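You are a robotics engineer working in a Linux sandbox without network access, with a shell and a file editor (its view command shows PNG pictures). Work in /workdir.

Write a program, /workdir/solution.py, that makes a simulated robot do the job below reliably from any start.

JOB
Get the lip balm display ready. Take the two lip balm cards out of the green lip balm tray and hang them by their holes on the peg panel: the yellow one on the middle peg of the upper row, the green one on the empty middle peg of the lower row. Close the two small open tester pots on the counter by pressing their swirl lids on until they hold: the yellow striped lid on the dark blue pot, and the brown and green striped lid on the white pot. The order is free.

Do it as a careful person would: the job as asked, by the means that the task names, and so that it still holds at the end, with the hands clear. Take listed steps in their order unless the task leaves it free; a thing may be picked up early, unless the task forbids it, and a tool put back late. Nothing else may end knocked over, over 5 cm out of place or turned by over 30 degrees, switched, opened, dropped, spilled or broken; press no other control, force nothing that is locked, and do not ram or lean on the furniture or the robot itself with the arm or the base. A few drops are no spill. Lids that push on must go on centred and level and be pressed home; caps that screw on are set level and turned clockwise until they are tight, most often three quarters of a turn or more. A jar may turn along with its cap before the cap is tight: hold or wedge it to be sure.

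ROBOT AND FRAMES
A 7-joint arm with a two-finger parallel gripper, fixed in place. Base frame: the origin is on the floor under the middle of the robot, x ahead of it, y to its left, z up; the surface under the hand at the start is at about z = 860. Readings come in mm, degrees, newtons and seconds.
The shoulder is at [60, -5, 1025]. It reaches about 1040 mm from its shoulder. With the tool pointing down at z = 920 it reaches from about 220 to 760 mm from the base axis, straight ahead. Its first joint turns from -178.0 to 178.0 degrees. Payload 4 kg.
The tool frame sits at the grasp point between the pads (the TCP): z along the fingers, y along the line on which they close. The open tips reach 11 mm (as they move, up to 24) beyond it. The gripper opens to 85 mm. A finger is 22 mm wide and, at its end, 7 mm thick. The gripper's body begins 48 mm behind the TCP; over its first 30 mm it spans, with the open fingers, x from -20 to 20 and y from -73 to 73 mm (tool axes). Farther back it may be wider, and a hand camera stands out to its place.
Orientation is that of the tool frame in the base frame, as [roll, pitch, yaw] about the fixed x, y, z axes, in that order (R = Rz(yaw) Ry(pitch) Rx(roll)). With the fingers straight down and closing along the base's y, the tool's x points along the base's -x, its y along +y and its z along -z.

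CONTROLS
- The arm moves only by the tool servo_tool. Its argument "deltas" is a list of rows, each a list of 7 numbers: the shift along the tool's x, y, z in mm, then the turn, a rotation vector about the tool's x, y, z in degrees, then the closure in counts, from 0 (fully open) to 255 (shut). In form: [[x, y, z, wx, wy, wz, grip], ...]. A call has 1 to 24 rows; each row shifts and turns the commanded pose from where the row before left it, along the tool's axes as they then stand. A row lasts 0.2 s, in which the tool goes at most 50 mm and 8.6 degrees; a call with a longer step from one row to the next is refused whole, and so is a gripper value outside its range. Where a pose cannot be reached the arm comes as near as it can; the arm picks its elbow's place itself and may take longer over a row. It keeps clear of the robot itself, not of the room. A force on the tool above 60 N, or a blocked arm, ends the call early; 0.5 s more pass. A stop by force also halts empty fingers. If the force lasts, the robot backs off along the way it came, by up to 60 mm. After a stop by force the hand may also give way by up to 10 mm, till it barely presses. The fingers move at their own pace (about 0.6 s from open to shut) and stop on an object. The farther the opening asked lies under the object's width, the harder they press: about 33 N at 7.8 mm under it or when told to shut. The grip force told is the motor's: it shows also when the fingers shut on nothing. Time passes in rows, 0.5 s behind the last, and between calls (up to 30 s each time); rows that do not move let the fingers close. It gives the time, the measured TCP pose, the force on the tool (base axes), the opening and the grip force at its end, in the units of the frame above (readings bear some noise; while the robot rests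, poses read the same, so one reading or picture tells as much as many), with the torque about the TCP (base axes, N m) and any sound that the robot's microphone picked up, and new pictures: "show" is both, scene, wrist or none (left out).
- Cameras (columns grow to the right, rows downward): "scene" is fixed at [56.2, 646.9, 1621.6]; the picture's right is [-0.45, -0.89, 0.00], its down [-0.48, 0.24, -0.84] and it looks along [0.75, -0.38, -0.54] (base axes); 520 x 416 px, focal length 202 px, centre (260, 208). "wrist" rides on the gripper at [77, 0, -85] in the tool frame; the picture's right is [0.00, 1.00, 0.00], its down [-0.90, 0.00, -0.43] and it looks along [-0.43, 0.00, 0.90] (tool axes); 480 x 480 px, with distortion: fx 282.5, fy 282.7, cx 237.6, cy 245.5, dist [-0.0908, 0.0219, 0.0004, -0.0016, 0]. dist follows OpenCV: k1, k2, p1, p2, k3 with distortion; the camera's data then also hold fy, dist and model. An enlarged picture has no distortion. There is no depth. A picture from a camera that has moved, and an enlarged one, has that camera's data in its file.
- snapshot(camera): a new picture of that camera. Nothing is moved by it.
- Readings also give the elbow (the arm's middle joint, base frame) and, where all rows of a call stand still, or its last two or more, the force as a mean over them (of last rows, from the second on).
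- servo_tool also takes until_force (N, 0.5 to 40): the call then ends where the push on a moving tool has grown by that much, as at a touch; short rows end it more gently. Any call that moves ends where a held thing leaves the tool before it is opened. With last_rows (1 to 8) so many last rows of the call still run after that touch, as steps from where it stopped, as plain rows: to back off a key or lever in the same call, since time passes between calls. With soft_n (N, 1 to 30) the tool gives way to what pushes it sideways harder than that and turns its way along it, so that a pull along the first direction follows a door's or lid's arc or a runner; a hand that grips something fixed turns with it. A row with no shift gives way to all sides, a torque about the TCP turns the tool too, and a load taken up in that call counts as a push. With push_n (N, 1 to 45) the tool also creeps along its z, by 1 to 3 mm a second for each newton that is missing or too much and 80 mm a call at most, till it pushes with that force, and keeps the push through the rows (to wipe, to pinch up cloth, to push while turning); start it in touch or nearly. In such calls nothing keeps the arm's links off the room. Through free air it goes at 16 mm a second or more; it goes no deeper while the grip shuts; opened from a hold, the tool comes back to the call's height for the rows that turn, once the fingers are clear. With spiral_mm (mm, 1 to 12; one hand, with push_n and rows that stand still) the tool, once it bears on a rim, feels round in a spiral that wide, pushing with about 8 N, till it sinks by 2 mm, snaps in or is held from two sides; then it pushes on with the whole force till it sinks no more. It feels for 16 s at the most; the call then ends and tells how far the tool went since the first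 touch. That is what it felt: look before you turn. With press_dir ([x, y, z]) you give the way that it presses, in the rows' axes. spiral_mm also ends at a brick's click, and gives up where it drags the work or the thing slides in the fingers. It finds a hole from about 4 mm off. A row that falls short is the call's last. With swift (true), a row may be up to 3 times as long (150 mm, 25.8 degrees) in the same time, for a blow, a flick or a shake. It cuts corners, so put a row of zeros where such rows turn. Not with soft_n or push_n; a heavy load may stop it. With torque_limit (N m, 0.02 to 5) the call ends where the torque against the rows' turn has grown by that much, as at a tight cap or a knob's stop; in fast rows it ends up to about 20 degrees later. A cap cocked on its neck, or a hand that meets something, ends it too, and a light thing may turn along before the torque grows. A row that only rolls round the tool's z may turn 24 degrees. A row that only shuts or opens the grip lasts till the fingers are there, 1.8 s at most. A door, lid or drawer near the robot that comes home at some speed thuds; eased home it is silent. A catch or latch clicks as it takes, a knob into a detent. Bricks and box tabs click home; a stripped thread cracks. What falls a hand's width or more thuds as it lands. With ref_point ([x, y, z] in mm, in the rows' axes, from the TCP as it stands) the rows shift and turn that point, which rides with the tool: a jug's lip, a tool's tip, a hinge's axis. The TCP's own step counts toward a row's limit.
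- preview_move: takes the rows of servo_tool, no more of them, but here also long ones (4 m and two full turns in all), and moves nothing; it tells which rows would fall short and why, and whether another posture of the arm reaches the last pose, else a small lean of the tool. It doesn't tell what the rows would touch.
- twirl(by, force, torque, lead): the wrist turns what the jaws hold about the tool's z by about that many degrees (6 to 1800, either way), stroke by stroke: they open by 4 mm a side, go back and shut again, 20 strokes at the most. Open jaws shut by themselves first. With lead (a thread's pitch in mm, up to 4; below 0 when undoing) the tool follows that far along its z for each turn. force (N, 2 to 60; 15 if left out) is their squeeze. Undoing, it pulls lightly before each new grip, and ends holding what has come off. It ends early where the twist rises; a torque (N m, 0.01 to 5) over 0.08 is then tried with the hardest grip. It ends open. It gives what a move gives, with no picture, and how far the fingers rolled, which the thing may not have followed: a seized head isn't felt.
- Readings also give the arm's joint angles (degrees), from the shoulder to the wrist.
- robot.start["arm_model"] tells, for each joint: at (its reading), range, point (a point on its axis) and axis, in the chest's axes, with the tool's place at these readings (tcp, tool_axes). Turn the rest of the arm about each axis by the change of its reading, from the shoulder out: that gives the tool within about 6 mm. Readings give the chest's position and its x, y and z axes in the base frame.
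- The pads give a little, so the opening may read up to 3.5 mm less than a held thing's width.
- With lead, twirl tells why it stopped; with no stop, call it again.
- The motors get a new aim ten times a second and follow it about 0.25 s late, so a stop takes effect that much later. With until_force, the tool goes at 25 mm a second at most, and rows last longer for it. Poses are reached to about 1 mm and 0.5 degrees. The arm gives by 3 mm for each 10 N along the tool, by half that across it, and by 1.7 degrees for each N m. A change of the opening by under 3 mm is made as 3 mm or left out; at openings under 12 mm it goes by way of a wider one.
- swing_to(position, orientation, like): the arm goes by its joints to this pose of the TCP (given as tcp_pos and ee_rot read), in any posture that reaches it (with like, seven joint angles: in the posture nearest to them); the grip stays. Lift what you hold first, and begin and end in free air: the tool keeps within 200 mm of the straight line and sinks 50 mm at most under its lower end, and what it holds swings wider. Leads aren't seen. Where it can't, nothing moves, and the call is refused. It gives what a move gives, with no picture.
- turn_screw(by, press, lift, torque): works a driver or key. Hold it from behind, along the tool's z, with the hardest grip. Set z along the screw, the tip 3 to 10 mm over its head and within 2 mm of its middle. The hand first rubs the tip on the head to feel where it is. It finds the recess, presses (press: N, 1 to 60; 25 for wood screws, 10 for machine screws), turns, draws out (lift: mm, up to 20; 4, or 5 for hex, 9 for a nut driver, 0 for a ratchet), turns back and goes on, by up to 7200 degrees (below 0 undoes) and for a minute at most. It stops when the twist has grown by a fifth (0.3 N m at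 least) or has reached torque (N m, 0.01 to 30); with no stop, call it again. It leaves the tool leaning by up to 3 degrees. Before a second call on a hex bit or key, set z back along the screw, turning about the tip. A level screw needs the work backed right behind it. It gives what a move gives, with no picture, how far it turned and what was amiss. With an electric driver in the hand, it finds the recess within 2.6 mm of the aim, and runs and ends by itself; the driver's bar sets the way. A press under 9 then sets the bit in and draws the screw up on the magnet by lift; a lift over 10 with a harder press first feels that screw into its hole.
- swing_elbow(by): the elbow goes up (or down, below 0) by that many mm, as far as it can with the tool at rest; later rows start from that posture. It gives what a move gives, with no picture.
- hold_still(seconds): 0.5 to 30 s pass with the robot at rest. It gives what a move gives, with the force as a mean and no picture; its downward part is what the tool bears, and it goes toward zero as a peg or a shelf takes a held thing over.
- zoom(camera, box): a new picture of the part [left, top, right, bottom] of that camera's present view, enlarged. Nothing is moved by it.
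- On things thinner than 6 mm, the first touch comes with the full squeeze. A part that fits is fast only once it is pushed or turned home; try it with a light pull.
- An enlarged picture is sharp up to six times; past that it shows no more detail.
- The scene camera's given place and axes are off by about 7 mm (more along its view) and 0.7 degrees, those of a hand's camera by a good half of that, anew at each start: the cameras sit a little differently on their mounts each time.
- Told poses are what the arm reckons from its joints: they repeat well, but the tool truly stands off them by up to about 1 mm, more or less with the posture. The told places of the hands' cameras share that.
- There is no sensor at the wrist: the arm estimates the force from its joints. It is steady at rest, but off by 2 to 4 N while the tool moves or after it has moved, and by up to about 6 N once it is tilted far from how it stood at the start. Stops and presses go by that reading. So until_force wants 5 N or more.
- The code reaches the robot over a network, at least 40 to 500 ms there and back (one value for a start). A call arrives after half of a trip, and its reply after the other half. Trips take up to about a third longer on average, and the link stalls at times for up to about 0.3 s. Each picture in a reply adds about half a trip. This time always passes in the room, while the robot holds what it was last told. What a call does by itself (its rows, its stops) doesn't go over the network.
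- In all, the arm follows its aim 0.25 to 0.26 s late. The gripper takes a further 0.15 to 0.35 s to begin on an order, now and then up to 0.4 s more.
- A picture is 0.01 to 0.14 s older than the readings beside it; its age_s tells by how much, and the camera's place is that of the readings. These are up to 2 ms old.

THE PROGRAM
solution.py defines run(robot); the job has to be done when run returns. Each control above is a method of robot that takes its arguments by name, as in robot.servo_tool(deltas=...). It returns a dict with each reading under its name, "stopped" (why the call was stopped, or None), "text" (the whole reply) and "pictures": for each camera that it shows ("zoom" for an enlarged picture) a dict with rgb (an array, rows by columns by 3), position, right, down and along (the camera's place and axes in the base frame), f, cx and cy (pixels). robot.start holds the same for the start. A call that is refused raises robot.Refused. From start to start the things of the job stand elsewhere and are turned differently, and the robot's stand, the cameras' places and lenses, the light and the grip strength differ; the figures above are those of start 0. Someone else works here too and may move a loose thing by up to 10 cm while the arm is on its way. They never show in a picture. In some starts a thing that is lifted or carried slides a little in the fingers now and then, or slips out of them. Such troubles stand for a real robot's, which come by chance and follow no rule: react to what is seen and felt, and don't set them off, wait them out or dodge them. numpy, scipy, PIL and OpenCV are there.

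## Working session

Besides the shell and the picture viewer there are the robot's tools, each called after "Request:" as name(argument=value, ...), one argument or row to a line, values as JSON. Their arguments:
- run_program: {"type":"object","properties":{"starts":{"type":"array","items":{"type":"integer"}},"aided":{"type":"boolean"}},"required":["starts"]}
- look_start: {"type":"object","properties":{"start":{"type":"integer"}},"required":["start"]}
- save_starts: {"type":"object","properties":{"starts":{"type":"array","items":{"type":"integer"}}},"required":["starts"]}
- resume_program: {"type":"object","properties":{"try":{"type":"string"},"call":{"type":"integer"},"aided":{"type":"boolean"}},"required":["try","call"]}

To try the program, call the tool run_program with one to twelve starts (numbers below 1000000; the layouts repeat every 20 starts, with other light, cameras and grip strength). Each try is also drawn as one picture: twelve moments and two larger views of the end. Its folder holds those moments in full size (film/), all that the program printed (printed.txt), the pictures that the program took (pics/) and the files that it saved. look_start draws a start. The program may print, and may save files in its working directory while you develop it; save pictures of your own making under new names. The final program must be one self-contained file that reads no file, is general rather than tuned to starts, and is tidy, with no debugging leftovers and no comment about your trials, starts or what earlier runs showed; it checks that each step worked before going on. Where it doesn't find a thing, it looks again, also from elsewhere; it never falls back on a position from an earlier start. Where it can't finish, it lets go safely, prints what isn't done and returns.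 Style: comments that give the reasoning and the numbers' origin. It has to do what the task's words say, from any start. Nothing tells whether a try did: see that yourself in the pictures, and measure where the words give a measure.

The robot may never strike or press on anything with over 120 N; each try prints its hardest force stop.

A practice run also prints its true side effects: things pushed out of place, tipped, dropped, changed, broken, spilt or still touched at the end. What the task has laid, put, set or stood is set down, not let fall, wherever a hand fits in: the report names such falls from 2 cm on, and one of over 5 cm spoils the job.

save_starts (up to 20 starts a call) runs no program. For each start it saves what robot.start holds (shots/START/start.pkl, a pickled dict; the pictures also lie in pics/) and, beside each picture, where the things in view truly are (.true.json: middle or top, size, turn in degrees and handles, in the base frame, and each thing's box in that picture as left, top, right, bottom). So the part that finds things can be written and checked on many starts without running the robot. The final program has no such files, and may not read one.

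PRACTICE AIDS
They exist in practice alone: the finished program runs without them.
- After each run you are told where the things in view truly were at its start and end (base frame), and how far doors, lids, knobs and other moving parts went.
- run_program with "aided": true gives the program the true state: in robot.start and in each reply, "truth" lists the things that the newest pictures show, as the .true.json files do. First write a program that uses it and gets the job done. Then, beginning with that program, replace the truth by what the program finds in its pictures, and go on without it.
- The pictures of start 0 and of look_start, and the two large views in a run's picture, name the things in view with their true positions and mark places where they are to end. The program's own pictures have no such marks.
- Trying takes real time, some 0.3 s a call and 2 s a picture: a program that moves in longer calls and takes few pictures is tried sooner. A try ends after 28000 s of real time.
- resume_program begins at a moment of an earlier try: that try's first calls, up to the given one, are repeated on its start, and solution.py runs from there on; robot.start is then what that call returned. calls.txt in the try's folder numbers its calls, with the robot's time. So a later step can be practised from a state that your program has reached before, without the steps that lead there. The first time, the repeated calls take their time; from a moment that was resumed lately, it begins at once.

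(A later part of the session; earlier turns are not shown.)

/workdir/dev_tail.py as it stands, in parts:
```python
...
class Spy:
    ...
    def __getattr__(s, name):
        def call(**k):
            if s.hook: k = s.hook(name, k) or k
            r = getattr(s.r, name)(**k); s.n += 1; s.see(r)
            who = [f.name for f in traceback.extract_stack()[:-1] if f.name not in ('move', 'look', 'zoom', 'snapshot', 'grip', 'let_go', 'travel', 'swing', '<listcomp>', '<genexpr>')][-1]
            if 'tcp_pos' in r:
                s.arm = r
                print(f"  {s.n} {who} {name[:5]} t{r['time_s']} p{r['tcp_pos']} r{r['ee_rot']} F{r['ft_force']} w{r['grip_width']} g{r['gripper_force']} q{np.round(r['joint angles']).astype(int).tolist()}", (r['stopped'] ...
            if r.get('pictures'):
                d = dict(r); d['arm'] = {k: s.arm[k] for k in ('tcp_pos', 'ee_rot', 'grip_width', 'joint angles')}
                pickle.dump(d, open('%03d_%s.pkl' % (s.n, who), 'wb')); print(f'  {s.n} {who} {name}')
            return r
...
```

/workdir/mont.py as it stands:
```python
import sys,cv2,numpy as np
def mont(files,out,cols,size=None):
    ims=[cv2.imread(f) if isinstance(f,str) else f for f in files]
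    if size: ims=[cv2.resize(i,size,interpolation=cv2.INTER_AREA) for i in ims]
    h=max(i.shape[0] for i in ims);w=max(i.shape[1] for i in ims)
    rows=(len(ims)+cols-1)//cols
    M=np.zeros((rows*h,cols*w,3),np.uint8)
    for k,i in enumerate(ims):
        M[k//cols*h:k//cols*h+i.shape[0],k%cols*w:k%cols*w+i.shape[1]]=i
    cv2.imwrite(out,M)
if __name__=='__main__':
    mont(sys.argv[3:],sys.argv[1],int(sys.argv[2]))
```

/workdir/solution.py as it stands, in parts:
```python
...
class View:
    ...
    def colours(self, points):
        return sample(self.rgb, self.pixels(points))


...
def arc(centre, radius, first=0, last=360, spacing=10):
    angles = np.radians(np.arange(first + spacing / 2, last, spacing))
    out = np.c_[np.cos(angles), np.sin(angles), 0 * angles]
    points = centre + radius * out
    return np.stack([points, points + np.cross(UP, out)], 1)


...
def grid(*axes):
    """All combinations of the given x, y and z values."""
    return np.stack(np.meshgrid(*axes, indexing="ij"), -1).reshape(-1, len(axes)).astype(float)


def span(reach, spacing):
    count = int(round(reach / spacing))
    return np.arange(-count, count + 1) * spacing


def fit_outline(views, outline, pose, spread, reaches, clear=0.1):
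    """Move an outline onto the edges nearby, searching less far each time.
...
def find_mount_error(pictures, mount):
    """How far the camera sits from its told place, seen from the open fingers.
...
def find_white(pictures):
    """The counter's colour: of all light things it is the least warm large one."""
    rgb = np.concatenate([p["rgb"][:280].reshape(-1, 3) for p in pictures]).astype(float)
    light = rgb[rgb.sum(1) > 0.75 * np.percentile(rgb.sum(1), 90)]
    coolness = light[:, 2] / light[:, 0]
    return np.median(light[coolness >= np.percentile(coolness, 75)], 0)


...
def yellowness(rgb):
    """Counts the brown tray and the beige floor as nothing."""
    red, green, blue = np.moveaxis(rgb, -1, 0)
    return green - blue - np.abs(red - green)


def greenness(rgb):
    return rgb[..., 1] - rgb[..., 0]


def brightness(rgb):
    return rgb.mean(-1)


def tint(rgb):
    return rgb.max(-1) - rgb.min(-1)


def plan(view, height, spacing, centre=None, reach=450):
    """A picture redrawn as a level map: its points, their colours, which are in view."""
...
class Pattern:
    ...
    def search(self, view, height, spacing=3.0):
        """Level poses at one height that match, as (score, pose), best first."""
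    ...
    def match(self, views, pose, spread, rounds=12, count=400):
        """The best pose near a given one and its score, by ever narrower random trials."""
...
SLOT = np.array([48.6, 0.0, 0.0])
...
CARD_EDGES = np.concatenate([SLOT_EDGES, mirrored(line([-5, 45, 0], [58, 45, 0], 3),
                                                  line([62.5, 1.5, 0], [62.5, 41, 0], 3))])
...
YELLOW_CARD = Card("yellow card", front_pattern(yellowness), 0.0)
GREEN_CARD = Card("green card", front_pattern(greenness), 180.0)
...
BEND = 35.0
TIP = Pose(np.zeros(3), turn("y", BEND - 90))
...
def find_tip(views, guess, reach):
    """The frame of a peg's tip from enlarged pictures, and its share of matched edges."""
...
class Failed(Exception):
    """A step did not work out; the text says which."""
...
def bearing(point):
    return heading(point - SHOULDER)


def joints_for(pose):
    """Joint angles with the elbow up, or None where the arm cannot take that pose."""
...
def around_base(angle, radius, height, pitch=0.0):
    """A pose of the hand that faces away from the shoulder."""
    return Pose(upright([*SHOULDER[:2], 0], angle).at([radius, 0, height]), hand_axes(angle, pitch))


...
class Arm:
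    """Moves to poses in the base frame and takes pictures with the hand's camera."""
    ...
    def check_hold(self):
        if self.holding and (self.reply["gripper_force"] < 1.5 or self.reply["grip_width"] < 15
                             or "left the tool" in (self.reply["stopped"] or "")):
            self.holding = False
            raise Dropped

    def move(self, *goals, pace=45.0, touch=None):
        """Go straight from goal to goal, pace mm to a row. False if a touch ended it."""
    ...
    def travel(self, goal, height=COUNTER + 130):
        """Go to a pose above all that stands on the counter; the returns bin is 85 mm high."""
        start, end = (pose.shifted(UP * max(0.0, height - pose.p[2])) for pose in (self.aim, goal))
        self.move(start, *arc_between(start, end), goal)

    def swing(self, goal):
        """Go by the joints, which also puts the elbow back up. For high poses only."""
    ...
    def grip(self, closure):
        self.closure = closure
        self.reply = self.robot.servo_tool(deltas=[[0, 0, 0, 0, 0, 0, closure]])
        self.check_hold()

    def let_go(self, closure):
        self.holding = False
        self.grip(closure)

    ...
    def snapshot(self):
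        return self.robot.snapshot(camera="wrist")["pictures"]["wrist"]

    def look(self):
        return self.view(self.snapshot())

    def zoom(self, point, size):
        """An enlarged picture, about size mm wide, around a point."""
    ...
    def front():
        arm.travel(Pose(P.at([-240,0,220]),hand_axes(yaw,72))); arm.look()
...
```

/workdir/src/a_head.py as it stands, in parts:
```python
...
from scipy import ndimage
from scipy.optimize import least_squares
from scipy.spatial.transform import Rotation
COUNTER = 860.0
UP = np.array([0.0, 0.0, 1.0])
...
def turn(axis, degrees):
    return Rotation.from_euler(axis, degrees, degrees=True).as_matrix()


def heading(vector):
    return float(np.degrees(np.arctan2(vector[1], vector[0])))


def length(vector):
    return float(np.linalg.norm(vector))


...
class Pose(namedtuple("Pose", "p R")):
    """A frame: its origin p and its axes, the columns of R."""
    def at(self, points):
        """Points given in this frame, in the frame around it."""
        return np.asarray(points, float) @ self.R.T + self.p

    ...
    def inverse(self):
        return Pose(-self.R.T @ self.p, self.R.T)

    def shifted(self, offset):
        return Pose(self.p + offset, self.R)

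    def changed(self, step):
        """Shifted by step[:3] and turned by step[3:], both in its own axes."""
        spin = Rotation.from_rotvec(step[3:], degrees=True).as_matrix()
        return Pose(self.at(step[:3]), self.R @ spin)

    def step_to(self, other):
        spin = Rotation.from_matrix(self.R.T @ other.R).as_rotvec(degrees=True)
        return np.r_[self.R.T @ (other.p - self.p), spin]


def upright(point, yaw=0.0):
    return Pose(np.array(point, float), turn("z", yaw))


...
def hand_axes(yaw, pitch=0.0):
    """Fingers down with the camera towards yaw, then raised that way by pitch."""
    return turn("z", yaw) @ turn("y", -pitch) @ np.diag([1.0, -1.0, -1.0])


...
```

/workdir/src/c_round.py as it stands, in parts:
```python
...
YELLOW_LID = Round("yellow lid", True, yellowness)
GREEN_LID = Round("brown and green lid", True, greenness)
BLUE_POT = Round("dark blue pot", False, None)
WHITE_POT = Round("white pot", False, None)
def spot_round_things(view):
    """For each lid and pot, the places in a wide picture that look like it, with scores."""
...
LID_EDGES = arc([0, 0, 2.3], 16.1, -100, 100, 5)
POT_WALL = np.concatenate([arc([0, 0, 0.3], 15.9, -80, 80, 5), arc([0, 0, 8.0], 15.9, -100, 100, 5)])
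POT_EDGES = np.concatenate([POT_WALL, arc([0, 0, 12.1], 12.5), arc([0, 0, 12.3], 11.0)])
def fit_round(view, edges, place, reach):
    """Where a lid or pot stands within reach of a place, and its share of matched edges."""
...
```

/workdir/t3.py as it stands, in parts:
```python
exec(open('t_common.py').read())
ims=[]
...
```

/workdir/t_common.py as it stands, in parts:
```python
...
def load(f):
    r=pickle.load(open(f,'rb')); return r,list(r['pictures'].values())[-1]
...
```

View /workdir/v/a.png

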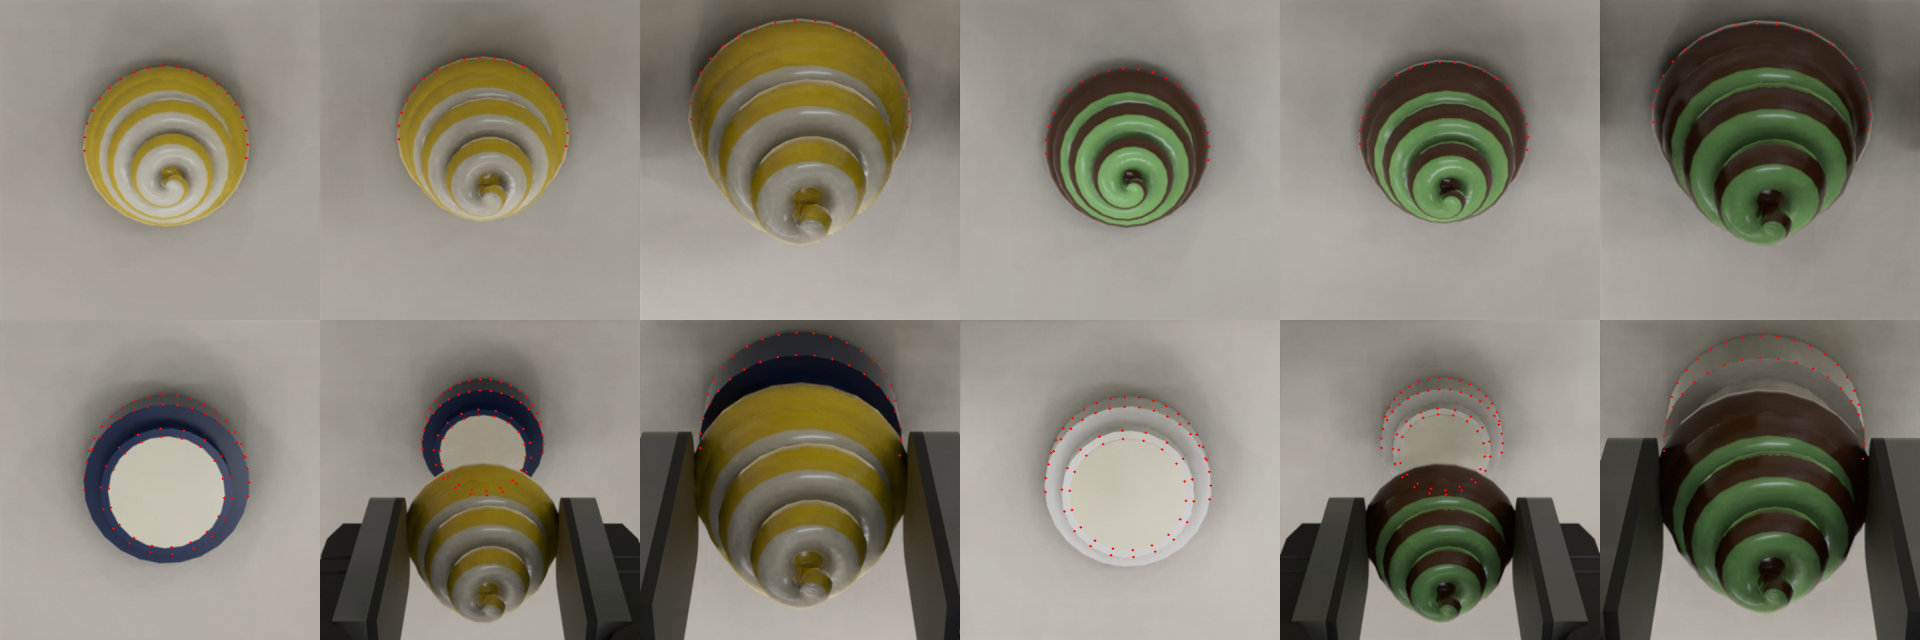

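```bash
cd /workdir && cat >> src/c_round.py <<'E'


def identify_round(view, place):
    """Which lid or pot stands there, by the colours of its flank and of its middle."""
    pose = upright(place, heading(view.camera.p - place))
    flank = view.colours(pose.at(arc([0, 0, 7], 14.5, -80, 80)[:, 0])).mean(0)
    middle = view.colours(pose.at(grid(span(5, 1), span(5, 1), [15]))).mean(0)
    if yellowness(flank) > 0.1:
        return YELLOW_LID
    if brightness(flank) > 0.7 * brightness(middle) > 0.45:
        return WHITE_POT
    return GREEN_LID if greenness(middle) > 0.04 else BLUE_POT if brightness(middle) > 0.65 else None


def map_obstacles(views):
    """A lookup of all that is not bare counter and is larger than a lid or pot."""
    bare = False
    for view in views:
        points, rgb, shown = plan(view, COUNTER, 4.0, centre=[400, 0], reach=700)
        bare = bare | (shown & (tint(rgb) < 0.15) & (brightness(rgb) > 0.5))
    disc = cv2.getStructuringElement(cv2.MORPH_ELLIPSE, (11, 11))
    return KDTree(points[ndimage.binary_opening(~bare, disc)][:, :2])
E
sed -i 's/^from scipy.optimize import least_squares/from scipy.spatial import KDTree/' src/a_head.py
cat > src/g_job.py <<'E'


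# ---------------------------------------------------------------- the job

class Station:
    """What is known of the counter, and the looking around that tells it."""

    def __init__(self, arm):
        self.arm = arm
        self.surveys, self.views, self.obstacles = 0, [], None

    def survey(self):
        """Three pictures that cover the counter; each survey is taken from other places."""
        arm, pictures = self.arm, []
        aside, radius = ((0, 385), (-15, 520), (15, 330))[self.surveys % 3]
        arm.let_go(0)
        if self.surveys:
            arm.travel(around_base(bearing(arm.aim.p), radius, 1220, 22))
        for angle in (-35, 10, 55):
            arm.swing(around_base(angle + aside, radius, 1220, 22))
            pictures.append(arm.snapshot())
        if not self.surveys:
            arm.mount_error, arm.white = find_mount_error(pictures, arm.mount), find_white(pictures)
        self.views = [arm.view(picture) for picture in pictures]
        if not self.surveys:
            self.obstacles = map_obstacles(self.views)
        self.surveys += 1

    def look_down(self, place, ahead=0.0, distance=260.0):
        """A picture from above a place, with the camera that far ahead of it."""
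        yaw = bearing(place)
        camera = upright(place, yaw).at([ahead, 0, distance])
        for pitch in (25, 10, 0, -10, 40):
            axes = hand_axes(yaw, pitch)
            pose = Pose(camera - axes @ self.arm.mount.p, axes)
            if joints_for(pose) is not None:
                self.arm.travel(pose)
                return self.arm.look()
        raise Failed("a place that it had to look at is out of reach")


class CardHanger:
    """Takes a card by its blister and threads it on its peg."""

    # The blister is 50 mm wide where the fingers take it, 35 mm below the card's middle.
    # Closed on it, their tips are 21.5 mm beyond the TCP and stay 2 mm over the card.
    GRASP = Pose(np.array([-35.0, 0.0, 23.5]), hand_axes(0))
    OPEN, SHUT = 70, 131

    def __init__(self, station):
        self.station, self.arm = station, station.arm
        self.panel, self.pegs = None, {}

    def hang(self, card):
        if card not in self.pegs:
            self.pegs[card] = self.find_peg(card)
        peg = self.pegs[card]
        self.thread(card, peg, self.pick(card, self.find(card)))
        if not self.hangs(card, peg):
            raise Failed("it does not hang on its peg")

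    # -- finding

    def find_panel(self):
        """Look over the top of the panel, first in the direction of the cards."""
        spots = [spot for view in self.station.views for spot in GREEN_CARD.front.search(view, COUNTER + 4)]
        ahead = bearing(max(spots, key=lambda spot: spot[0])[1].p) - 15 if spots else 0.0
        for aside in (0, -25, 25, -50):
            self.arm.swing(around_base(ahead + aside, 500, 1600, 76))
            panel, score = find_panel(self.arm.look())
            if score > 0.6:
                self.arm.travel(panel * Pose(np.array([-240.0, 0, 220]), hand_axes(0, 72)))
                panel, score = find_panel(self.arm.look())
                if score > 0.85:
                    return panel
        raise Failed("the peg panel was not found")

    def find_peg(self, card):
        """The panel's frame at the tip of the card's peg.

        The tip is seen from where the slot will be, so that the errors of arm and camera
        are the same for both and cancel.
        """
        self.panel = self.panel or self.find_panel()
        guess = self.panel.shifted(-card.drop * UP)
        for sides in ((-35, 0, 35), (45, 15, -25)):
            views = []
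            for side in sides:
                pose = guess * TIP * upright([0, side, 10]) * upright(-SLOT) * self.GRASP
                self.arm.move(pose) if views else self.arm.travel(pose)
                views.append(self.arm.zoom(guess.p, 60))
            tip, support = find_tip(views, guess)
            print(" peg", tip.p, support)
            if support > 0.3:
                return Pose(tip.p, guess.R)
        self.panel = None
        raise Failed("its peg was not found")

    def measure(self, card, views, pose, spread):
        """A card's pose near a guess, or None if it is not there."""
        pose, score = card.front.match(views, pose, spread)
        pose, support = fit_outline(views, CARD_EDGES, pose, [3, 3, 5, 6, 6, 3], (4, 2, 1))
        print(" card", pose.p, pose.R[:, 0], pose.R[:, 2], round(score, 2), round(support, 2))
        return pose if support > 0.6 else None

    def find(self, card):
        for again in range(3):
            if again:
                self.station.survey()
            spots = [spot for view in self.station.views for spot in card.front.search(view, COUNTER + 4)]
            for score, rough in sorted(spots, key=lambda spot: -spot[0])[:2]:
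                if score > 0.55:
                    view = self.station.look_down(rough.p)
                    for score, pose in card.front.search(view, COUNTER + 4)[:1]:
                        pose = self.measure(card, [view], pose, [4, 4, 6, 8, 8, 5])
                        if pose and score > 0.5:
                            return pose
        raise Failed("it was not found")

    # -- handling

    def pick(self, card, pose):
        """Take the card; returns its pose in the tool's frame."""
        arm = self.arm
        arm.let_go(self.OPEN)
        # Someone may move the card meanwhile, so it is looked at again on the way down.
        arm.travel(pose * upright([0, 0, 55]) * self.GRASP)
        for height in (4, 0):
            pose = self.measure(card, [arm.look()], pose, [2, 2, 2, 2, 2, 2])
            if not pose or not arm.move(pose * upright([0, 0, height]) * self.GRASP, pace=15, touch=8):
                raise Failed("it was not where it had been seen")
        arm.grip(self.SHUT)
        arm.holding = True
        self.tighten()
        held = arm.pose.inverse() * pose
        arm.move(arm.aim.shifted(75 * UP), pace=25)
        return held

    def tighten(self):
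        """Keep a firm hold. 9 counts add up to 12 N, and the blister cracks at about 24 N."""
        self.arm.check_hold()
        while self.arm.reply["gripper_force"] < 9 and self.arm.closure < 160:
            self.arm.grip(self.arm.closure + 9)

    def thread(self, card, peg, held):
        arm = self.arm

        def slot_at(ahead, down, pitch=90 - BEND):
            return peg * Pose(np.array([ahead, 0, -down]), turn("y", -pitch)) * upright(-SLOT) * held.inverse()

        def on_tip(depth):
            return slot_at(depth * np.cos(np.radians(BEND)), depth * np.sin(np.radians(BEND)))

        def slot_seen():
            """The slot's place in the tip's frame. The card may have slid in the fingers."""
            nonlocal held
            self.tighten()
            pose = self.measure(card, [arm.look()], arm.pose * held, [3, 3, 2, 4, 4, 4])
            if not pose:
                raise Failed("it was not seen in the fingers")
            held = arm.pose.inverse() * pose
            print(" slot", (peg * TIP).inverse().at(pose.at(SLOT)), held.p)
            return (peg * TIP).inverse().at(pose.at(SLOT))

        arm.move(on_tip(-50), on_tip(-14))
        for _ in range(4):
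            slot_seen()
            # What the arm lacks of its aim now, it will still lack 2 cm farther on.
            lag = arm.aim.p - arm.pose.p
            arm.move(on_tip(-7).shifted(lag), on_tip(7).shifted(lag), pace=7)
            # A tip that misses the slot holds the card back. The slot leaves the rod
            # 2 mm above and below, and 11 mm to each side.
            above, aside, before = slot_seen()
            if before < -3.5 and abs(above) < 3 and abs(aside) < 11:
                break
            arm.move(on_tip(-14), pace=10)
        else:
            del self.pegs[card]
            raise Failed("its hole did not go over the peg")
        arm.move(on_tip(13).shifted(lag), slot_at(40, 7.4, 65).shifted(lag), pace=7)
        arm.let_go(60)

    def hangs(self, card, peg):
        """Draw back and see whether the rod runs through the card's slot."""
        self.arm.move(self.arm.aim.shifted(peg.R @ [-70, 0, -20]), pace=25)
        hanging = peg * Pose(np.array([40, 0, -9.5]), turn("y", -90)) * upright(-SLOT)
        for _ in range(3):
            pose = self.measure(card, [self.arm.look()], hanging, [3, 5, 12, 6, 12, 5])
            if pose:
                ahead, aside, up = peg.inverse().at(pose.at(SLOT))
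                print(" hangs", ahead, aside, up)
                if 5 < ahead < 90 and abs(aside) < 14 and abs(up + 9.5) < 7:
                    return True
            self.arm.move(self.arm.aim.shifted(peg.R @ [-15, 0, -15]))
        return False


class PotCloser:
    """Takes a lid by its rim and presses it on its pot."""

    OPEN = 100
    # Heights of the lid's rim over the counter: carried, on the pot's neck, and home.
    CARRIED, ON_NECK, HOME = 18.0, 13.0, 9.4

    def __init__(self, station):
        self.station, self.arm = station, station.arm
        self.places = {}

    def close(self, lid, pot):
        self.arm.let_go(self.OPEN)
        self.locate(pot)
        self.locate(lid)
        at_lid, at_pot = self.choose_grasps(lid, pot)
        held = self.pick(lid, at_lid)
        start = self.arm.aim
        self.carry(at_pot.shifted(self.CARRIED * UP), lid, pot)
        try:
            self.enter(pot, held)
        except Failed:
            self.carry(start, lid, pot)
            self.set_down()
            raise
        self.press(held)
        if not self.holds(pot, held):
            self.press_from_above(pot, held)
            if not self.holds(pot, held):
                self.set_down()
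                raise Failed("the lid does not hold")
        self.set_down()
        del self.places[lid]

    # -- finding

    def spots(self, kind, views):
        found = [spot for view in views for spot in spot_round_things(view)[kind]]
        return [place for score, place in sorted(found, key=lambda spot: -spot[0]) if score > 0.03]

    def locate(self, kind):
        """Look closely at the likeliest places, and survey anew if it is at none of them."""
        for again in range(3):
            if again:
                self.station.survey()
            places = [self.places.pop(kind)] if kind in self.places else []
            places += self.spots(kind, self.station.views)[:4]
            while places:
                centre = places[0]
                places = [place for place in places if length(place - centre) > 40]
                for place in self.spots(kind, [self.station.look_down(centre, 40, 240)])[:2]:
                    view = self.arm.zoom(place, 70)
                    place, support = fit_round(view, LID_EDGES if kind.is_lid else POT_EDGES, place, 12)
                    print(" round", kind.name, place, round(support, 2), getattr(identify_round(view, place), "name", None))
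                    if support > 0.6 and identify_round(view, place) is kind:
                        self.places[kind] = place
                        return
        raise Failed(f"the {kind.name} was not found")

    def room(self, points, *but):
        """How near points come to the tray, the counter's edge, or other lids and pots."""
        gaps = [self.station.obstacles.query(points[:, :2])[0].min()]
        gaps += [np.linalg.norm((points - place)[:, :2], axis=1).min() - 16
                 for kind, place in self.places.items() if kind not in but]
        return min(gaps)

    def choose_grasps(self, lid, pot):
        """Tool poses at both, turned to where the fingers have room.

        Near the base the hand has to lean back. It leans alike at both, so the lid stays level.
        """
        fingers = grid([-11, 11], [-42, -28, 28, 42], [0])
        for lean in (0, 6, 12, 18):
            grasps = []
            for kind in (lid, pot):
                place, options = self.places[kind], []
                for aside in range(-90, 91, 15):
                    yaw = bearing(place) + aside
                    axes = hand_axes(yaw, -lean)
                    # Closed on a lid the finger tips are 23.5 mm beyond the TCP.
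                    pose = Pose(place + 2.7 * UP - axes @ [0, 0, 23.5], axes)
                    if all(joints_for(pose.shifted(up * UP)) is not None for up in (0, 100)):
                        room = self.room(upright(place, yaw).at(fingers), kind)
                        options.append((min(room, 15) - abs(aside) / 60, pose))
                grasps += [max(options, key=lambda option: option[0])[1]] if options else []
            if len(grasps) == 2:
                return grasps
        raise Failed("the lid or the pot is out of reach")

    # -- handling

    def pick(self, lid, grasp):
        """Take the lid; returns its pose in the tool's frame."""
        arm, place = self.arm, self.places[lid]
        arm.let_go(self.OPEN)
        arm.travel(grasp.shifted(45 * UP))
        # Someone may move the lid meanwhile, so it is looked at before each step.
        for step in ("down", "shut"):
            seen, support = fit_round(arm.zoom(place + 10 * UP, 50), LID_EDGES, place, 4)
            print(" lid", seen, round(support, 2))
            if support < 0.55 or step == "down" and not arm.move(grasp.shifted(seen - place), pace=10, touch=8):
                raise Failed("the lid was not where it had been seen")
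        arm.grip(255)
        arm.holding = True
        arm.check_hold()
        seen, support = fit_round(arm.zoom(seen + 10 * UP, 50), LID_EDGES, seen, 5)
        print(" gripped", seen, round(support, 2))
        held = arm.pose.inverse() * upright(seen, heading(arm.pose.R[:, 0]))
        arm.move(arm.aim.shifted(self.CARRIED * UP), pace=10)
        return held

    def carry(self, goal, lid, pot):
        """Keep low, where a lid that slips is unharmed, unless something is in the way."""
        start = self.arm.aim
        sideways = np.cross(UP, goal.p - start.p) / length(goal.p - start.p)
        half = start.changed(start.step_to(goal) / 2)
        for aside in (0, 40, -40, 80, -80):
            via = half.shifted(aside * sideways)
            way = np.r_[np.linspace(start.p, via.p, 30), np.linspace(via.p, goal.p, 30)]
            way = way[np.minimum(*(np.linalg.norm(way - end.p, axis=1) for end in (start, goal))) > 15]
            if joints_for(via) is not None and (not len(way) or self.room(way, lid, pot) > 32):
                self.arm.move(via, goal, pace=30)
                return
        self.arm.travel(goal, goal.p[2] + 50)

    def rim_height(self, held):
        return self.arm.pose.at(held.p)[2] - COUNTER

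    def enter(self, pot, held):
        """Set the lid into the pot's neck, which takes it only within 1 mm of the middle.

        A light tap tells by its height whether the lid is in or stands on the neck.
        """
        arm = self.arm
        for nudge in [np.zeros(3), *arc(np.zeros(3), 1.1, spacing=60)[:, 0], *arc(np.zeros(3), 2.0, spacing=45)[:, 0]]:
            expected = arm.pose.at(held.p)
            view = arm.zoom(expected, 50)
            rim, rim_support = fit_round(view, LID_EDGES, expected, 4)
            place, support = fit_round(view, POT_WALL, self.places[pot], 6)
            print(" enter", rim - expected, round(rim_support, 2), place, round(support, 2))
            if support < 0.55:
                raise Failed("the pot was not where it had been seen")
            if rim_support < 0.5 or length(rim - expected) > 1.0:
                raise Failed("the lid slid in the fingers")
            self.places[pot] = place
            goal = arm.pose.p + place + nudge + (self.ON_NECK + 2) * UP - rim
            # The joints stick by up to 1 mm, so the measured pose is brought there in steps.
            for _ in range(4):
                if length((goal - arm.pose.p)[:2]) < 0.3:
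                    break
                arm.move(arm.aim.shifted(goal - arm.pose.p), pace=5)
            arm.move(arm.aim.shifted((self.HOME - 4 - self.rim_height(held)) * UP), pace=1.5, touch=5)
            print(" tap", self.rim_height(held), arm.pose.p - goal)
            if self.rim_height(held) < self.ON_NECK - 1.2:
                return
            arm.move(arm.aim.shifted((self.CARRIED - self.rim_height(held)) * UP), pace=5)
        raise Failed("the lid did not go into the pot's neck")

    def push(self, sunk):
        """Push down in steps of about 7 N till it snaps, gives way, or bears 48 N."""
        arm, rest = self.arm, self.arm.aim
        for _ in range(10):
            arm.move(arm.aim.shifted(-3.5 * UP), pace=2)
            if arm.heard or arm.reply["ft_force"][2] > 46 or arm.pose.p[2] < rest.p[2] - sunk:
                break
        arm.move(rest, pace=10)

    def press(self, held):
        self.push(5.0)

    def press_from_above(self, pot, held):
        """Where the lid slides in the grip, the shut finger tips press on its top instead."""
        arm = self.arm
        grasp = arm.aim.shifted((self.HOME - self.rim_height(held)) * UP)
        arm.let_go(self.OPEN)
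        # The lid is 27 mm high.
        arm.move(grasp.shifted(34 * UP), pace=15)
        arm.grip(255)
        arm.move(grasp.shifted(18 * UP), pace=3, touch=5)
        self.push(5.0)
        arm.move(grasp.shifted(34 * UP), pace=15)
        arm.grip(self.OPEN)
        arm.move(grasp, pace=10, touch=8)
        arm.grip(255)
        arm.holding = True

    def holds(self, pot, held):
        """A light pull: a lid that holds takes its pot along."""
        arm, before = self.arm, self.arm.pose
        place = np.r_[before.at(held.p)[:2], COUNTER]
        arm.move(arm.aim.shifted(12 * UP), pace=6)
        view = arm.zoom(place + 15 * UP, 50)
        left, lifted = (fit_round(view, POT_WALL, at, 1.5)[1] for at in (place, place + arm.pose.p - before.p))
        print(" holds", left, lifted)
        arm.move(arm.aim.shifted(-12 * UP), pace=6)
        return lifted > max(left, 0.4)

    def set_down(self):
        self.arm.move(self.arm.aim.shifted(-(self.CARRIED + 5) * UP), pace=4, touch=5)
        self.arm.let_go(self.OPEN)
        self.arm.move(self.arm.aim.shifted(60 * UP), pace=20)


def run(robot):
    arm = Arm(robot)
    station = Station(arm)
    station.survey()
    hanger, closer = CardHanger(station), PotCloser(station)
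    steps = [("hang the yellow card", hanger.hang, (YELLOW_CARD,)),
             ("hang the green card", hanger.hang, (GREEN_CARD,)),
             ("close the dark blue pot", closer.close, (YELLOW_LID, BLUE_POT)),
             ("close the white pot", closer.close, (GREEN_LID, WHITE_POT))]
    for name, step, things in steps:
        for attempt in range(4):
            try:
                step(*things)
                print("done:", name)
                break
            except Dropped:
                print("dropped:", name)
                arm.let_go(0)
                station.survey()
            except Failed as failure:
                print("failed:", name, failure)
                arm.let_go(arm.closure)
    arm.travel(around_base(0, 400, 1200, 22))
E
cat src/[a-g]_*.py dev_tail.py > solution.py && python -c "exec(open('solution.py').read())"
```

```text
(no output)
```

Request:
run_program(
  starts=[20,22,25],
  aided=true,
)

```text
start 20: the program ran to its end; ended at 333 s after 249 calls; force stops 0; side effects: none; picture: runs/022_start20/film.png
truly, at the start (base frame, mm): lemon lip balm middle [490.0, 385.0, 880.0], turned -89.0 degrees; upper middle peg top [868.0, 160.0, 1360.0], turned -90.0 degrees; mint lip balm middle [490.0, 283.0, 880.0], turned -89.0 degrees; lower middle peg top [845.0, 160.0, 1180.0], turned -90.0 degrees; lemon lip balm tester middle [348.0, 312.0, 866.0], turned -24.0 degrees; mint lip balm tester middle [265.0, 88.0, 866.0], turned -31.0 degrees; price checker switch middle [456.0, -112.0, 899.0], turned to 12.0 degrees (shut -12.0, open 12.0); void key middle [456.0, -190.0, 898.0], slid to -0.0 (shut 0.0, open 3.0); clear key middle [456.0, -250.0, 898.0], slid to -0.0 (shut 0.0, open 3.0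); mint swirl lid middle [310.0, 0.0, 873.0], turned -90.0 degrees; returns bin middle [720.0, 108.0, 902.0], turned -90.0 degrees; mint lip balm middle [864.0, -60.0, 1307.0], turned -90.0 degrees; label printer lid middle [648.0, -450.0, 950.0], turned to -0.0 degrees (shut 0.0, open 110.0); lip balm tray middle [490.0, 278.0, 890.0], turned -90.0 degrees
truly, at the end (base frame, mm): lemon lip balm middle [834.0, 161.0, 1307.0], turned -91.0 degrees; upper middle peg top [868.0, 160.0, 1360.0], turned -90.0 degrees; mint lip balm middle [828.0, 161.0, 1127.0], turned -91.0 degrees; lower middle peg top [845.0, 160.0, 1180.0], turned -90.0 degrees; lemon lip balm tester middle [348.0, 312.0, 866.0], turned -24.0 degrees; mint lip balm tester middle [262.0, 96.0, 866.0], turned -31.0 degrees; price checker switch middle [456.0, -112.0, 899.0], turned to 12.0 degrees (shut -12.0, open 12.0); void key middle [456.0, -190.0, 898.0], slid to -0.0 (shut 0.0, open 3.0); mint swirl lid middle [262.0, 96.0, 883.0], turned -67.0 degrees; clear key middle [456.0, -250.0, 898.0], slid to -0.0 (shut 0.0, open 3.0); mint lip balm middle [864.0, -60.0, 1307.0], turned -90.0 degrees; returns bin middle [720.0, 108.0, 902.0], turned -90.0 degrees; lip balm tray middle [490.0, 278.0, 890.0], turned -90.0 degrees
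truly, parts that move: price checker switch turns from -12 (shut) to 12 (open) degrees: 12 at the start, 12 to 12 on the way, 12 at the end; void key slides from 0 (shut) to 3 (open) mm: -0 at the start, -0 to -0 on the way, -0 at the end; clear key slides from 0 (shut) to 3 (open) mm: -0 at the start, -0 to -0 on the way, -0 at the end; label printer lid turns from 0 (shut) to 110 (open) degrees: -0 at the start, -0 to -0 on the way, -0 at the end; print key slides from 0 (shut) to 3 (open) mm: -0 at the start, -0 to -0 on the way, -0 at the end; top stock chest drawer slides from 0 (shut) to 615 (open) mm: 0 at the start, 0 to 0 on the way, 0 at the end; second stock chest drawer slides from 0 (shut) to 615 (open) mm: 0 at the start, 0 to 0 on the way, 0 at the end; left counter cupboard door turns from 0 (shut) to 108 (open) degrees: 0 at the start, 0 to 0 on the way, 0 at the end
failed: hang the yellow card it was not found
failed: hang the yellow card it was not found
failed: hang the yellow card it was not found
done: hang the green card
failed: close the dark blue pot the lid was not where it had been seen
done: close the dark blue pot
failed: close the white pot the pot was not where it had been seen
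done: close the white pot
 calls 249 t 333.4

start 22: the program ran to its end; ended at 400 s after 299 calls; force stops 0; side effects: none; picture: runs/022_start22/film.png
truly, at the start (base frame, mm): lemon lip balm middle [635.0, -158.0, 880.0], turned -134.0 degrees; upper middle peg top [727.0, -501.0, 1360.0], turned -135.0 degrees; mint lip balm middle [563.0, -231.0, 880.0], turned -134.0 degrees; lower middle peg top [711.0, -484.0, 1180.0], turned -135.0 degrees; lemon lip balm tester middle [343.0, -37.0, 866.0], turned -135.0 degrees; mint lip balm tester middle [404.0, -175.0, 866.0], turned 22.0 degrees; lemon swirl lid middle [488.0, 49.0, 873.0], turned -135.0 degrees; mint swirl lid middle [219.0, -219.0, 873.0], turned -135.0 degrees; lip balm tray middle [559.0, -234.0, 890.0], turned -135.0 degrees
truly, at the end (base frame, mm): lemon lip balm middle [690.0, -463.0, 1307.0], turned -135.0 degrees; upper middle peg top [727.0, -501.0, 1360.0], turned -135.0 degrees; mint lip balm middle [704.0, -477.0, 1127.0], turned -136.0 degrees; lower middle peg top [711.0, -484.0, 1180.0], turned -135.0 degrees; lemon lip balm tester middle [343.0, -39.0, 866.0], turned -135.0 degrees; mint lip balm tester middle [404.0, -175.0, 866.0], turned 22.0 degrees; lemon swirl lid middle [343.0, -39.0, 883.0], turned -149.0 degrees; mint swirl lid middle [404.0, -175.0, 883.0], turned -107.0 degrees; lip balm tray middle [559.0, -234.0, 890.0], turned -135.0 degrees
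truly, parts that move: price checker switch turns from -12 (shut) to 12 (open) degrees: 12 at the start, 12 to 12 on the way, 12 at the end; void key slides from 0 (shut) to 3 (open) mm: -0 at the start, -0 to -0 on the way, -0 at the end; clear key slides from 0 (shut) to 3 (open) mm: -0 at the start, -0 to -0 on the way, -0 at the end; top stock chest drawer slides from 0 (shut) to 615 (open) mm: 0 at the start, 0 to 0 on the way, 0 at the end; second stock chest drawer slides from 0 (shut) to 615 (open) mm: 0 at the start, 0 to 0 on the way, 0 at the end
failed: hang the yellow card it was not found
failed: hang the green card it does not hang on its peg
failed: hang the green card it was not found
failed: hang the green card it was not found
failed: hang the green card it was not found
done: close the dark blue pot
failed: close the white pot the pot was not where it had been seen
done: close the white pot
 calls 299 t 400.3

start 25: the program ran to its end; ended at 340 s after 184 calls; force stops 0; side effects: none; picture: runs/022_start25/film.png
truly, at the start (base frame, mm): lemon lip balm middle [543.0, 387.0, 880.0], turned -89.0 degrees; upper middle peg top [868.0, 210.0, 1360.0], turned -90.0 degrees; mint lip balm middle [543.0, 285.0, 880.0], turned -89.0 degrees; lower middle peg top [845.0, 210.0, 1180.0], turned -90.0 degrees; lemon lip balm tester middle [326.0, 279.0, 866.0], turned 46.0 degrees; mint lip balm tester middle [191.0, 231.0, 866.0], turned -145.0 degrees; price checker switch middle [456.0, -62.0, 899.0], turned to 12.0 degrees (shut -12.0, open 12.0); void key middle [456.0, -140.0, 898.0], slid to -0.0 (shut 0.0, open 3.0); mint swirl lid middle [310.0, 50.0, 873.0], turned -90.0 degrees; clear key middle [456.0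, -200.0, 898.0], slid to -0.0 (shut 0.0, open 3.0); lip balm tray middle [543.0, 280.0, 890.0], turned -90.0 degrees
truly, at the end (base frame, mm): lemon lip balm middle [823.0, 210.0, 1307.0], turned -91.0 degrees; upper middle peg top [868.0, 210.0, 1360.0], turned -90.0 degrees; mint lip balm middle [829.0, 210.0, 1127.0], turned -90.0 degrees; lower middle peg top [845.0, 210.0, 1180.0], turned -90.0 degrees; lemon lip balm tester middle [327.0, 280.0, 866.0], turned 46.0 degrees; mint lip balm tester middle [192.0, 231.0, 866.0], turned -145.0 degrees; price checker switch middle [456.0, -62.0, 899.0], turned to 12.0 degrees (shut -12.0, open 12.0); void key middle [456.0, -140.0, 898.0], slid to -0.0 (shut 0.0, open 3.0); clear key middle [456.0, -200.0, 898.0], slid to -0.0 (shut 0.0, open 3.0); mint lip balm middle [864.0, -10.0, 1307.0], turned -90.0 degrees; lip balm tray middle [543.0, 280.0, 890.0], turned -90.0 degrees; lemon swirl lid middle [327.0, 280.0, 883.0], turned -103.0 degrees
truly, parts that move: price checker switch turns from -12 (shut) to 12 (open) degrees: 12 at the start, 12 to 12 on the way, 12 at the end; void key slides from 0 (shut) to 3 (open) mm: -0 at the start, -0 to -0 on the way, -0 at the end; clear key slides from 0 (shut) to 3 (open) mm: -0 at the start, -0 to -0 on the way, -0 at the end; label printer lid turns from 0 (shut) to 110 (open) degrees: -0 at the start, -0 to -0 on the way, -0 at the end; print key slides from 0 (shut) to 3 (open) mm: -0 at the start, -0 to -0 on the way, -0 at the end; top stock chest drawer slides from 0 (shut) to 615 (open) mm: 0 at the start, 0 to 0 on the way, 0 at the end; second stock chest drawer slides from 0 (shut) to 615 (open) mm: 0 at the start, 0 to 0 on the way, 0 at the end;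 left counter cupboard door turns from 0 (shut) to 108 (open) degrees: 0 at the start, 0 to 0 on the way, 0 at the end
failed: hang the yellow card it does not hang on its peg
failed: hang the yellow card it was not found
failed: hang the yellow card it was not found
failed: hang the yellow card it was not found
done: hang the green card
done: close the dark blue pot
done: close the white pot
 calls 184 t 340.1
```

```bash
cd /workdir && for s in 20 22 25; do echo == $s; grep -v "^  " runs/022_start$s/log.txt | grep -v "not found" | cut -c1-130 | grep -v "^ round\|^ lid\|^ gripped" | head -64; done
```

```text
== 20
 peg [ 797.9  159.8 1369.2] 0.45454545454545453
 card [490.1 386.9 863.7] [ 1.  0. -0.] [ 0. -0.  1.] 0.98 1.0
 card [490.9 385.8 864. ] [1. 0. 0.] [-0. -0.  1.] 1.0 1.0
 card [490.6 385.4 863.8] [1. 0. 0.] [-0. -0.  1.] 0.9 1.0
 card [ 759.9  158.6 1337.5] [ 0.6 -0.   0.8] [-0.8  0.   0.6] 0.61 0.93
 slot [ 0.9 -1.9 13.3] [33.3 -0.4 27.8]
 card [ 775.8  161.8 1323.6] [ 0.6 -0.   0.8] [-0.8  0.   0.6] 0.63 0.99
 slot [-1.4  1.8 -7.5] [34.9  0.  25.7]
 card [ 864.6  159.9 1300.3] [-0.4  0.1  0.9] [-0.9 -0.  -0.4] 0.72 0.67
 hangs 49.42925030601407 3.4849994797574766 -23.49536118993842
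 card [ 853.3  159.6 1292.2] [-0.2  0.   1. ] [-1.  -0.1 -0.2] 0.54 0.84
 hangs 46.52865884744995 2.5454721553546165 -29.285624748578584
 card [ 849.9  158.1 1276.7] [-0.2  0.   1. ] [-1.  -0.2 -0.2] 0.48 0.8
 hangs 44.01289408684033 0.952809148079524 -44.56427213786333
failed: hang the yellow card it does not hang on its peg
 card [352.5 408.1 877.6] [0.7 0.6 0.2] [-0.1 -0.2  1. ] 0.23 0.17
 card [351.6 413.6 851.4] [0.7 0.7 0.1] [-0.  -0.2  1. ] 0.23 0.32
 peg [ 798.6  160.1 1188.7] 0.4090909090909091
 card [490.6 284.7 863.5] [1. 0. 0.] [-0. -0.  1.] 0.98 1.0
 card [490.7 283.4 863.6] [1. 0. 0.] [-0. -0.  1.] 0.96 1.0
 card [490.7 283.4 863.8] [1. 0. 0.] [-0. -0.  1.] 0.88 1.0
 card [ 761.   161.4 1155.7] [ 0.6 -0.   0.8] [-0.8  0.   0.6] 0.92 0.95
 slot [ 0.   0.5 12. ] [35.5  0.2 25.8]
 card [ 776.5  160.5 1144.7] [ 0.6 -0.   0.8] [-0.8  0.   0.6] 0.9 1.0
 slot [-0.   0.2 -7. ] [35.5  0.1 25.6]
 card [ 839.7  161.4 1130. ] [-0.1  0.   1. ] [-1.   0.  -0.1] 0.74 0.98
 hangs 36.90726180926026 3.0680194017273266 -10.245115515900125
done: hang the green card
failed: close the dark blue pot the lid was not where it had been seen
 enter [ 0.6 -0.1  0. ] 0.91 [348.7 311.9 860. ] 0.92
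 tap 10.499999999999886 [ 0.3 -0.3 -4.5]
 holds 0.5 0.835820895522388
done: close the dark blue pot
 enter [0.1 0.2 0. ] 0.97 [258.4  87.  860. ] 0.49
failed: close the white pot the pot was not where it had been seen
 enter [-0.2 -0.3  0. ] 0.97 [265.4  87.6 860. ] 0.92
 tap 13.00035042971308 [ 0.4  0.4 -2. ]
 enter [ 0.  -0.3  0. ] 1.0 [265.6  87.9 860. ] 0.94
 tap 13.00035042971308 [ 1.   0.3 -2. ]
 enter [ 0.2 -0.   0. ] 1.0 [265.7  87.9 860. ] 0.94
 tap 13.00035042971308 [ 0.8  0.5 -2. ]
 enter [ 0.3 -0.   0. ] 1.0 [265.8  87.9 860. ] 0.94
 tap 12.800350429713149 [ 0.6  0.3 -2.2]
 enter [0.2 0.1 0. ] 0.91 [265.3  87.8 860. ] 0.91
 tap 13.200350429713126 [-0.2 -0.4 -1.8]
 enter [ 0. -0.  0.] 0.88 [265.3  87.9 860. ] 0.96
 tap 10.400350429713171 [ 0.6  0.7 -4.6]
 holds 0.4166666666666667 0.8939393939393939
done: close the white pot
== 22
 peg [ 677.9 -451.  1367.3] 0.5909090909090909
 card [ 635.4 -157.6  863.5] [ 0.7 -0.7 -0. ] [0. 0. 1.] 0.99 1.0
 card [ 634.8 -157.5  863.4] [ 0.7 -0.7 -0. ] [ 0. -0.  1.] 0.99 1.0
 card [ 634.8 -157.7  863. ] [ 0.7 -0.7 -0. ] [0. 0. 1.] 0.93 1.0
 card [ 651.6 -424.4 1335.4] [ 0.4 -0.4  0.8] [-0.6  0.6  0.6] 0.6 0.95
 slot [ 1.1 -0.6 12.8] [33.4 -0.7 27.8]
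 card [ 662.3 -435.5 1322.7] [ 0.4 -0.4  0.8] [-0.6  0.6  0.6] 0.62 1.0
 slot [-0.6 -0.5 -7.4] [35.6 -0.2 25.7]
 card [ 695.4 -467.6 1302.2] [0. 0. 1.] [-0.7  0.7  0. ] 0.57 0.9
 hangs 24.12966427143988 1.2015828038856853 -16.505471492602055
 card [ 700.6 -474.2 1299.2] [-0.1  0.1  1. ] [-0.7  0.7 -0.1] 0.48 1.0
 hangs 25.576693223853 0.6259778390998747 -20.026028158808003
 card [ 705.3 -479.  1292. ] [-0.3  0.2  0.9] [-0.7  0.7 -0.4] 0.43 0.79
 hangs 21.8337945320701 -0.4189556304764892 -29.90361417696363
failed: hang the yellow card it does not hang on its peg
 card [590.4 -21.8 866. ] [-0.2 -0.9  0.3] [0.  0.3 1. ] 0.23 0.13
 card [ 513.1 -235.8  849. ] [ 1.  -0.3  0.1] [-0.1  0.1  1. ] 0.23 0.32
 peg [ 678.4 -451.4 1186.9] 0.4090909090909091
 card [ 563.3 -230.2  862.2] [ 0.7 -0.7 -0. ] [ 0. -0.  1.] 1.0 1.0
 card [ 563.  -230.   862.6] [ 0.7 -0.7 -0. ] [-0. -0.  1.] 1.0 1.0
 card [ 562.7 -230.1  863. ] [ 0.7 -0.7 -0. ] [ 0. -0.  1.] 0.91 1.0
 card [ 652.2 -423.6 1153. ] [ 0.4 -0.4  0.8] [-0.6  0.6  0.6] 0.94 0.88
 slot [-1.   0.7 12.2] [35.2 -0.4 25.5]
 card [ 663.3 -435.8 1143.1] [ 0.4 -0.4  0.8] [-0.6  0.6  0.6] 0.94 0.88
 slot [ 0.3  0.2 -7.3] [35.4 -0.  25.3]
 card [ 729.3 -506.2 1108.6] [-0.3  0.3  0.9] [-0.7  0.5 -0.4] 0.68 0.63
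 hangs 54.98091360536296 -0.15411718680732633 -33.950831867584384
 card [ 724.5 -499.  1114.1] [-0.2  0.3  0.9] [-0.7  0.6 -0.3] 0.54 1.0
 hangs 50.17153727637424 1.3468058082602568 -26.92127089050382
 card [ 719.4 -492.8 1116.5] [-0.2  0.2  1. ] [-0.7  0.7 -0.3] 0.44 1.0
 hangs 44.16550287608061 1.9543888731134018 -23.90098997674363
failed: hang the green card it does not hang on its peg
 card [514.8 -91.5 854.3] [ 0.9 -0.4 -0.1] [0.2 0.3 0.9] 0.23 0.34
 card [ 437.2 -312.1  851.6] [0.4 0.9 0.1] [-0.1 -0.   1. ] 0.23 0.27
 enter [0.  0.1 0. ] 0.97 [342.5 -37.3 860. ] 0.92
 tap 10.0 [ 0.9 -0.6 -5. ]
 holds 0.5138888888888888 0.8333333333333334
done: close the dark blue pot
 enter [ 0.3 -0.3  0. ] 0.82 [ 403.3 -174.3  860. ] 0.9
 tap 12.899041123773145 [ 0.5  0.2 -2.1]
 enter [-0.  -0.2  0. ] 0.85 [ 403.4 -174.6  860. ] 0.92
 tap 13.1990411237731 [-0.3 -0.5 -1.8]
 enter [ 0.4 -0.2  0. ] 0.82 [ 403.7 -174.5  860. ] 0.91
 tap 13.1990411237731 [-0.5 -0.4 -1.8]
 enter [-0.   0.2  0. ] 0.76 [ 403.4 -174.4  860. ] 0.94
 tap 13.1990411237731 [-0.3  0.6 -1.8]
 enter [0.2 0.  0. ] 0.74 [ 403.1 -174.5  860. ] 0.94
 tap 12.999041123773168 [-0.6 -0.5 -2. ]
 enter [0.3 0.1 0. ] 0.79 [ 396.4 -173.3  860. ] 0.46
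failed: close the white pot the pot was not where it had been seen
 enter [ 0.  -0.4  0. ] 0.88 [ 403.3 -174.4  860. ] 0.89
 tap 10.200775519268404 [ 0.1 -0.8 -4.8]
 holds 0.3888888888888889 0.8611111111111112
done: close the white pot
== 25
 peg [ 804.6  210.3 1362.5] 0.5
 card [544.9 386.7 862.9] [ 1.  0. -0.] [0. 0. 1.] 0.97 1.0
 card [543.5 386.2 862.5] [ 1.  0. -0.] [0. 0. 1.] 0.99 1.0
 card [543.5 386.6 862.4] [1. 0. 0.] [-0.  0.  1.] 0.89 1.0
 card [ 767.6  210.2 1330. ] [ 0.6 -0.   0.8] [-0.8  0.   0.6] 0.53 0.95
 slot [ 0.8 -0.6 12.1] [31.7 -0.8 29.5]
 card [ 782.9  210.8 1318.7] [ 0.6 -0.   0.8] [-0.8  0.   0.6] 0.54 0.93
 slot [ 0.3  0.3 -6.9] [34.1  0.1 26.6]
 card [ 833.1  208.7 1293.9] [-0.  0.  1.] [-1.  -0.1 -0. ] 0.63 0.71
 hangs 26.404756658471 -0.28610786646925135 -19.966373507487788
 card [ 845.   209.8 1287. ] [-0.2  0.   1. ] [-1.   0.1 -0.2] 0.53 0.84
 hangs 30.548839982280356 1.7671738563801114 -27.88803920389296
 card [ 843.3  206.5 1280. ] [-0.4 -0.   0.9] [-0.9 -0.2 -0.4] 0.43 0.74
 hangs 19.149598175802794 -4.308960762597934 -37.99746158378821
failed: hang the yellow card it does not hang on its peg
 card [401.  460.9 753. ] [ 0.6 -0.8 -0. ] [-0.3 -0.2  0.9] 0.22 0.33
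 card [528.7 288.6 873.8] [-1.   0.   0.2] [ 0.2 -0.2  1. ] 0.15 0.59
 peg [ 799.7  209.5 1186.7] 0.5681818181818182
 card [544.6 284.1 860.1] [1. 0. 0.] [-0. -0.  1.] 1.0 1.0
 card [543.4 284.3 861.6] [ 1.  0. -0.] [0. 0. 1.] 0.99 1.0
 card [543.4 284.2 862. ] [ 1.  0. -0.] [0. 0. 1.] 0.88 1.0
 card [ 763.3  210.3 1152.9] [ 0.6 -0.   0.8] [-0.8  0.   0.6] 0.91 0.88
 slot [-0.   0.6 10.7] [35.4 -0.9 26.8]
 card [ 777.4  210.2 1142.9] [ 0.6 -0.   0.8] [-0.8  0.   0.6] 0.92 0.88
 slot [-0.1  0.4 -6.9] [35.  -0.  25.5]
 card [ 839.5  210.6 1128.5] [-0.  0.  1.] [-1.  0. -0.] 0.73 1.0
 hangs 37.85967247590452 3.117987301884483 -9.664958589823527
done: hang the green card
 enter [-0.5  0.1  0. ] 0.76 [327.  278.5 860. ] 0.78
 tap 13.102925849756957 [-0.3  0.4 -1.9]
 enter [-0.5 -0.   0. ] 0.79 [327.  278.7 860. ] 0.78
 tap 10.802925849757003 [ 0.1  0.5 -4.2]
 holds 0.4861111111111111 0.9552238805970149
done: close the dark blue pot
 enter [ 0.1 -0.   0. ] 0.84 [191.6 230.9 860. ] 0.9
 tap 10.199449729020102 [-0.   0.2 -4.8]
 holds 0.4861111111111111 0.9393939393939394
done: close the white pot
```

```bash
cd /workdir && cat > show.py <<'E'
import sys
exec(open('t_common.py').read())
# usage: show.py cols size run:regex[:slice] ...
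ims=[]
for a in sys.argv[3:]:
    run,pat,*sl=a.split(':',2)
    fs=pick(run,pat)
    if sl: fs=eval('fs[%s]'%sl[0]); fs=[fs] if isinstance(fs,str) else fs
    for f in fs:
        im=load(f)[1]['rgb'][...,::-1].copy(); cv2.putText(im,run[9:]+' '+os.path.basename(f)[:-4],(4,470),0,.7,(0,0,255),2); ims.append(im)
mont(ims,'v/a.png',int(sys.argv[1]),(int(sys.argv[2]),)*2)
E
python show.py 5 384 022_start20:'thread|slot_seen|hangs'::4 022_start22:'hangs':0 022_start22:'slot_seen':2:4 022_start22:'hangs':3 022_start25:'hangs':0 022_start25:'hangs':3
```

```text
(no output)
```

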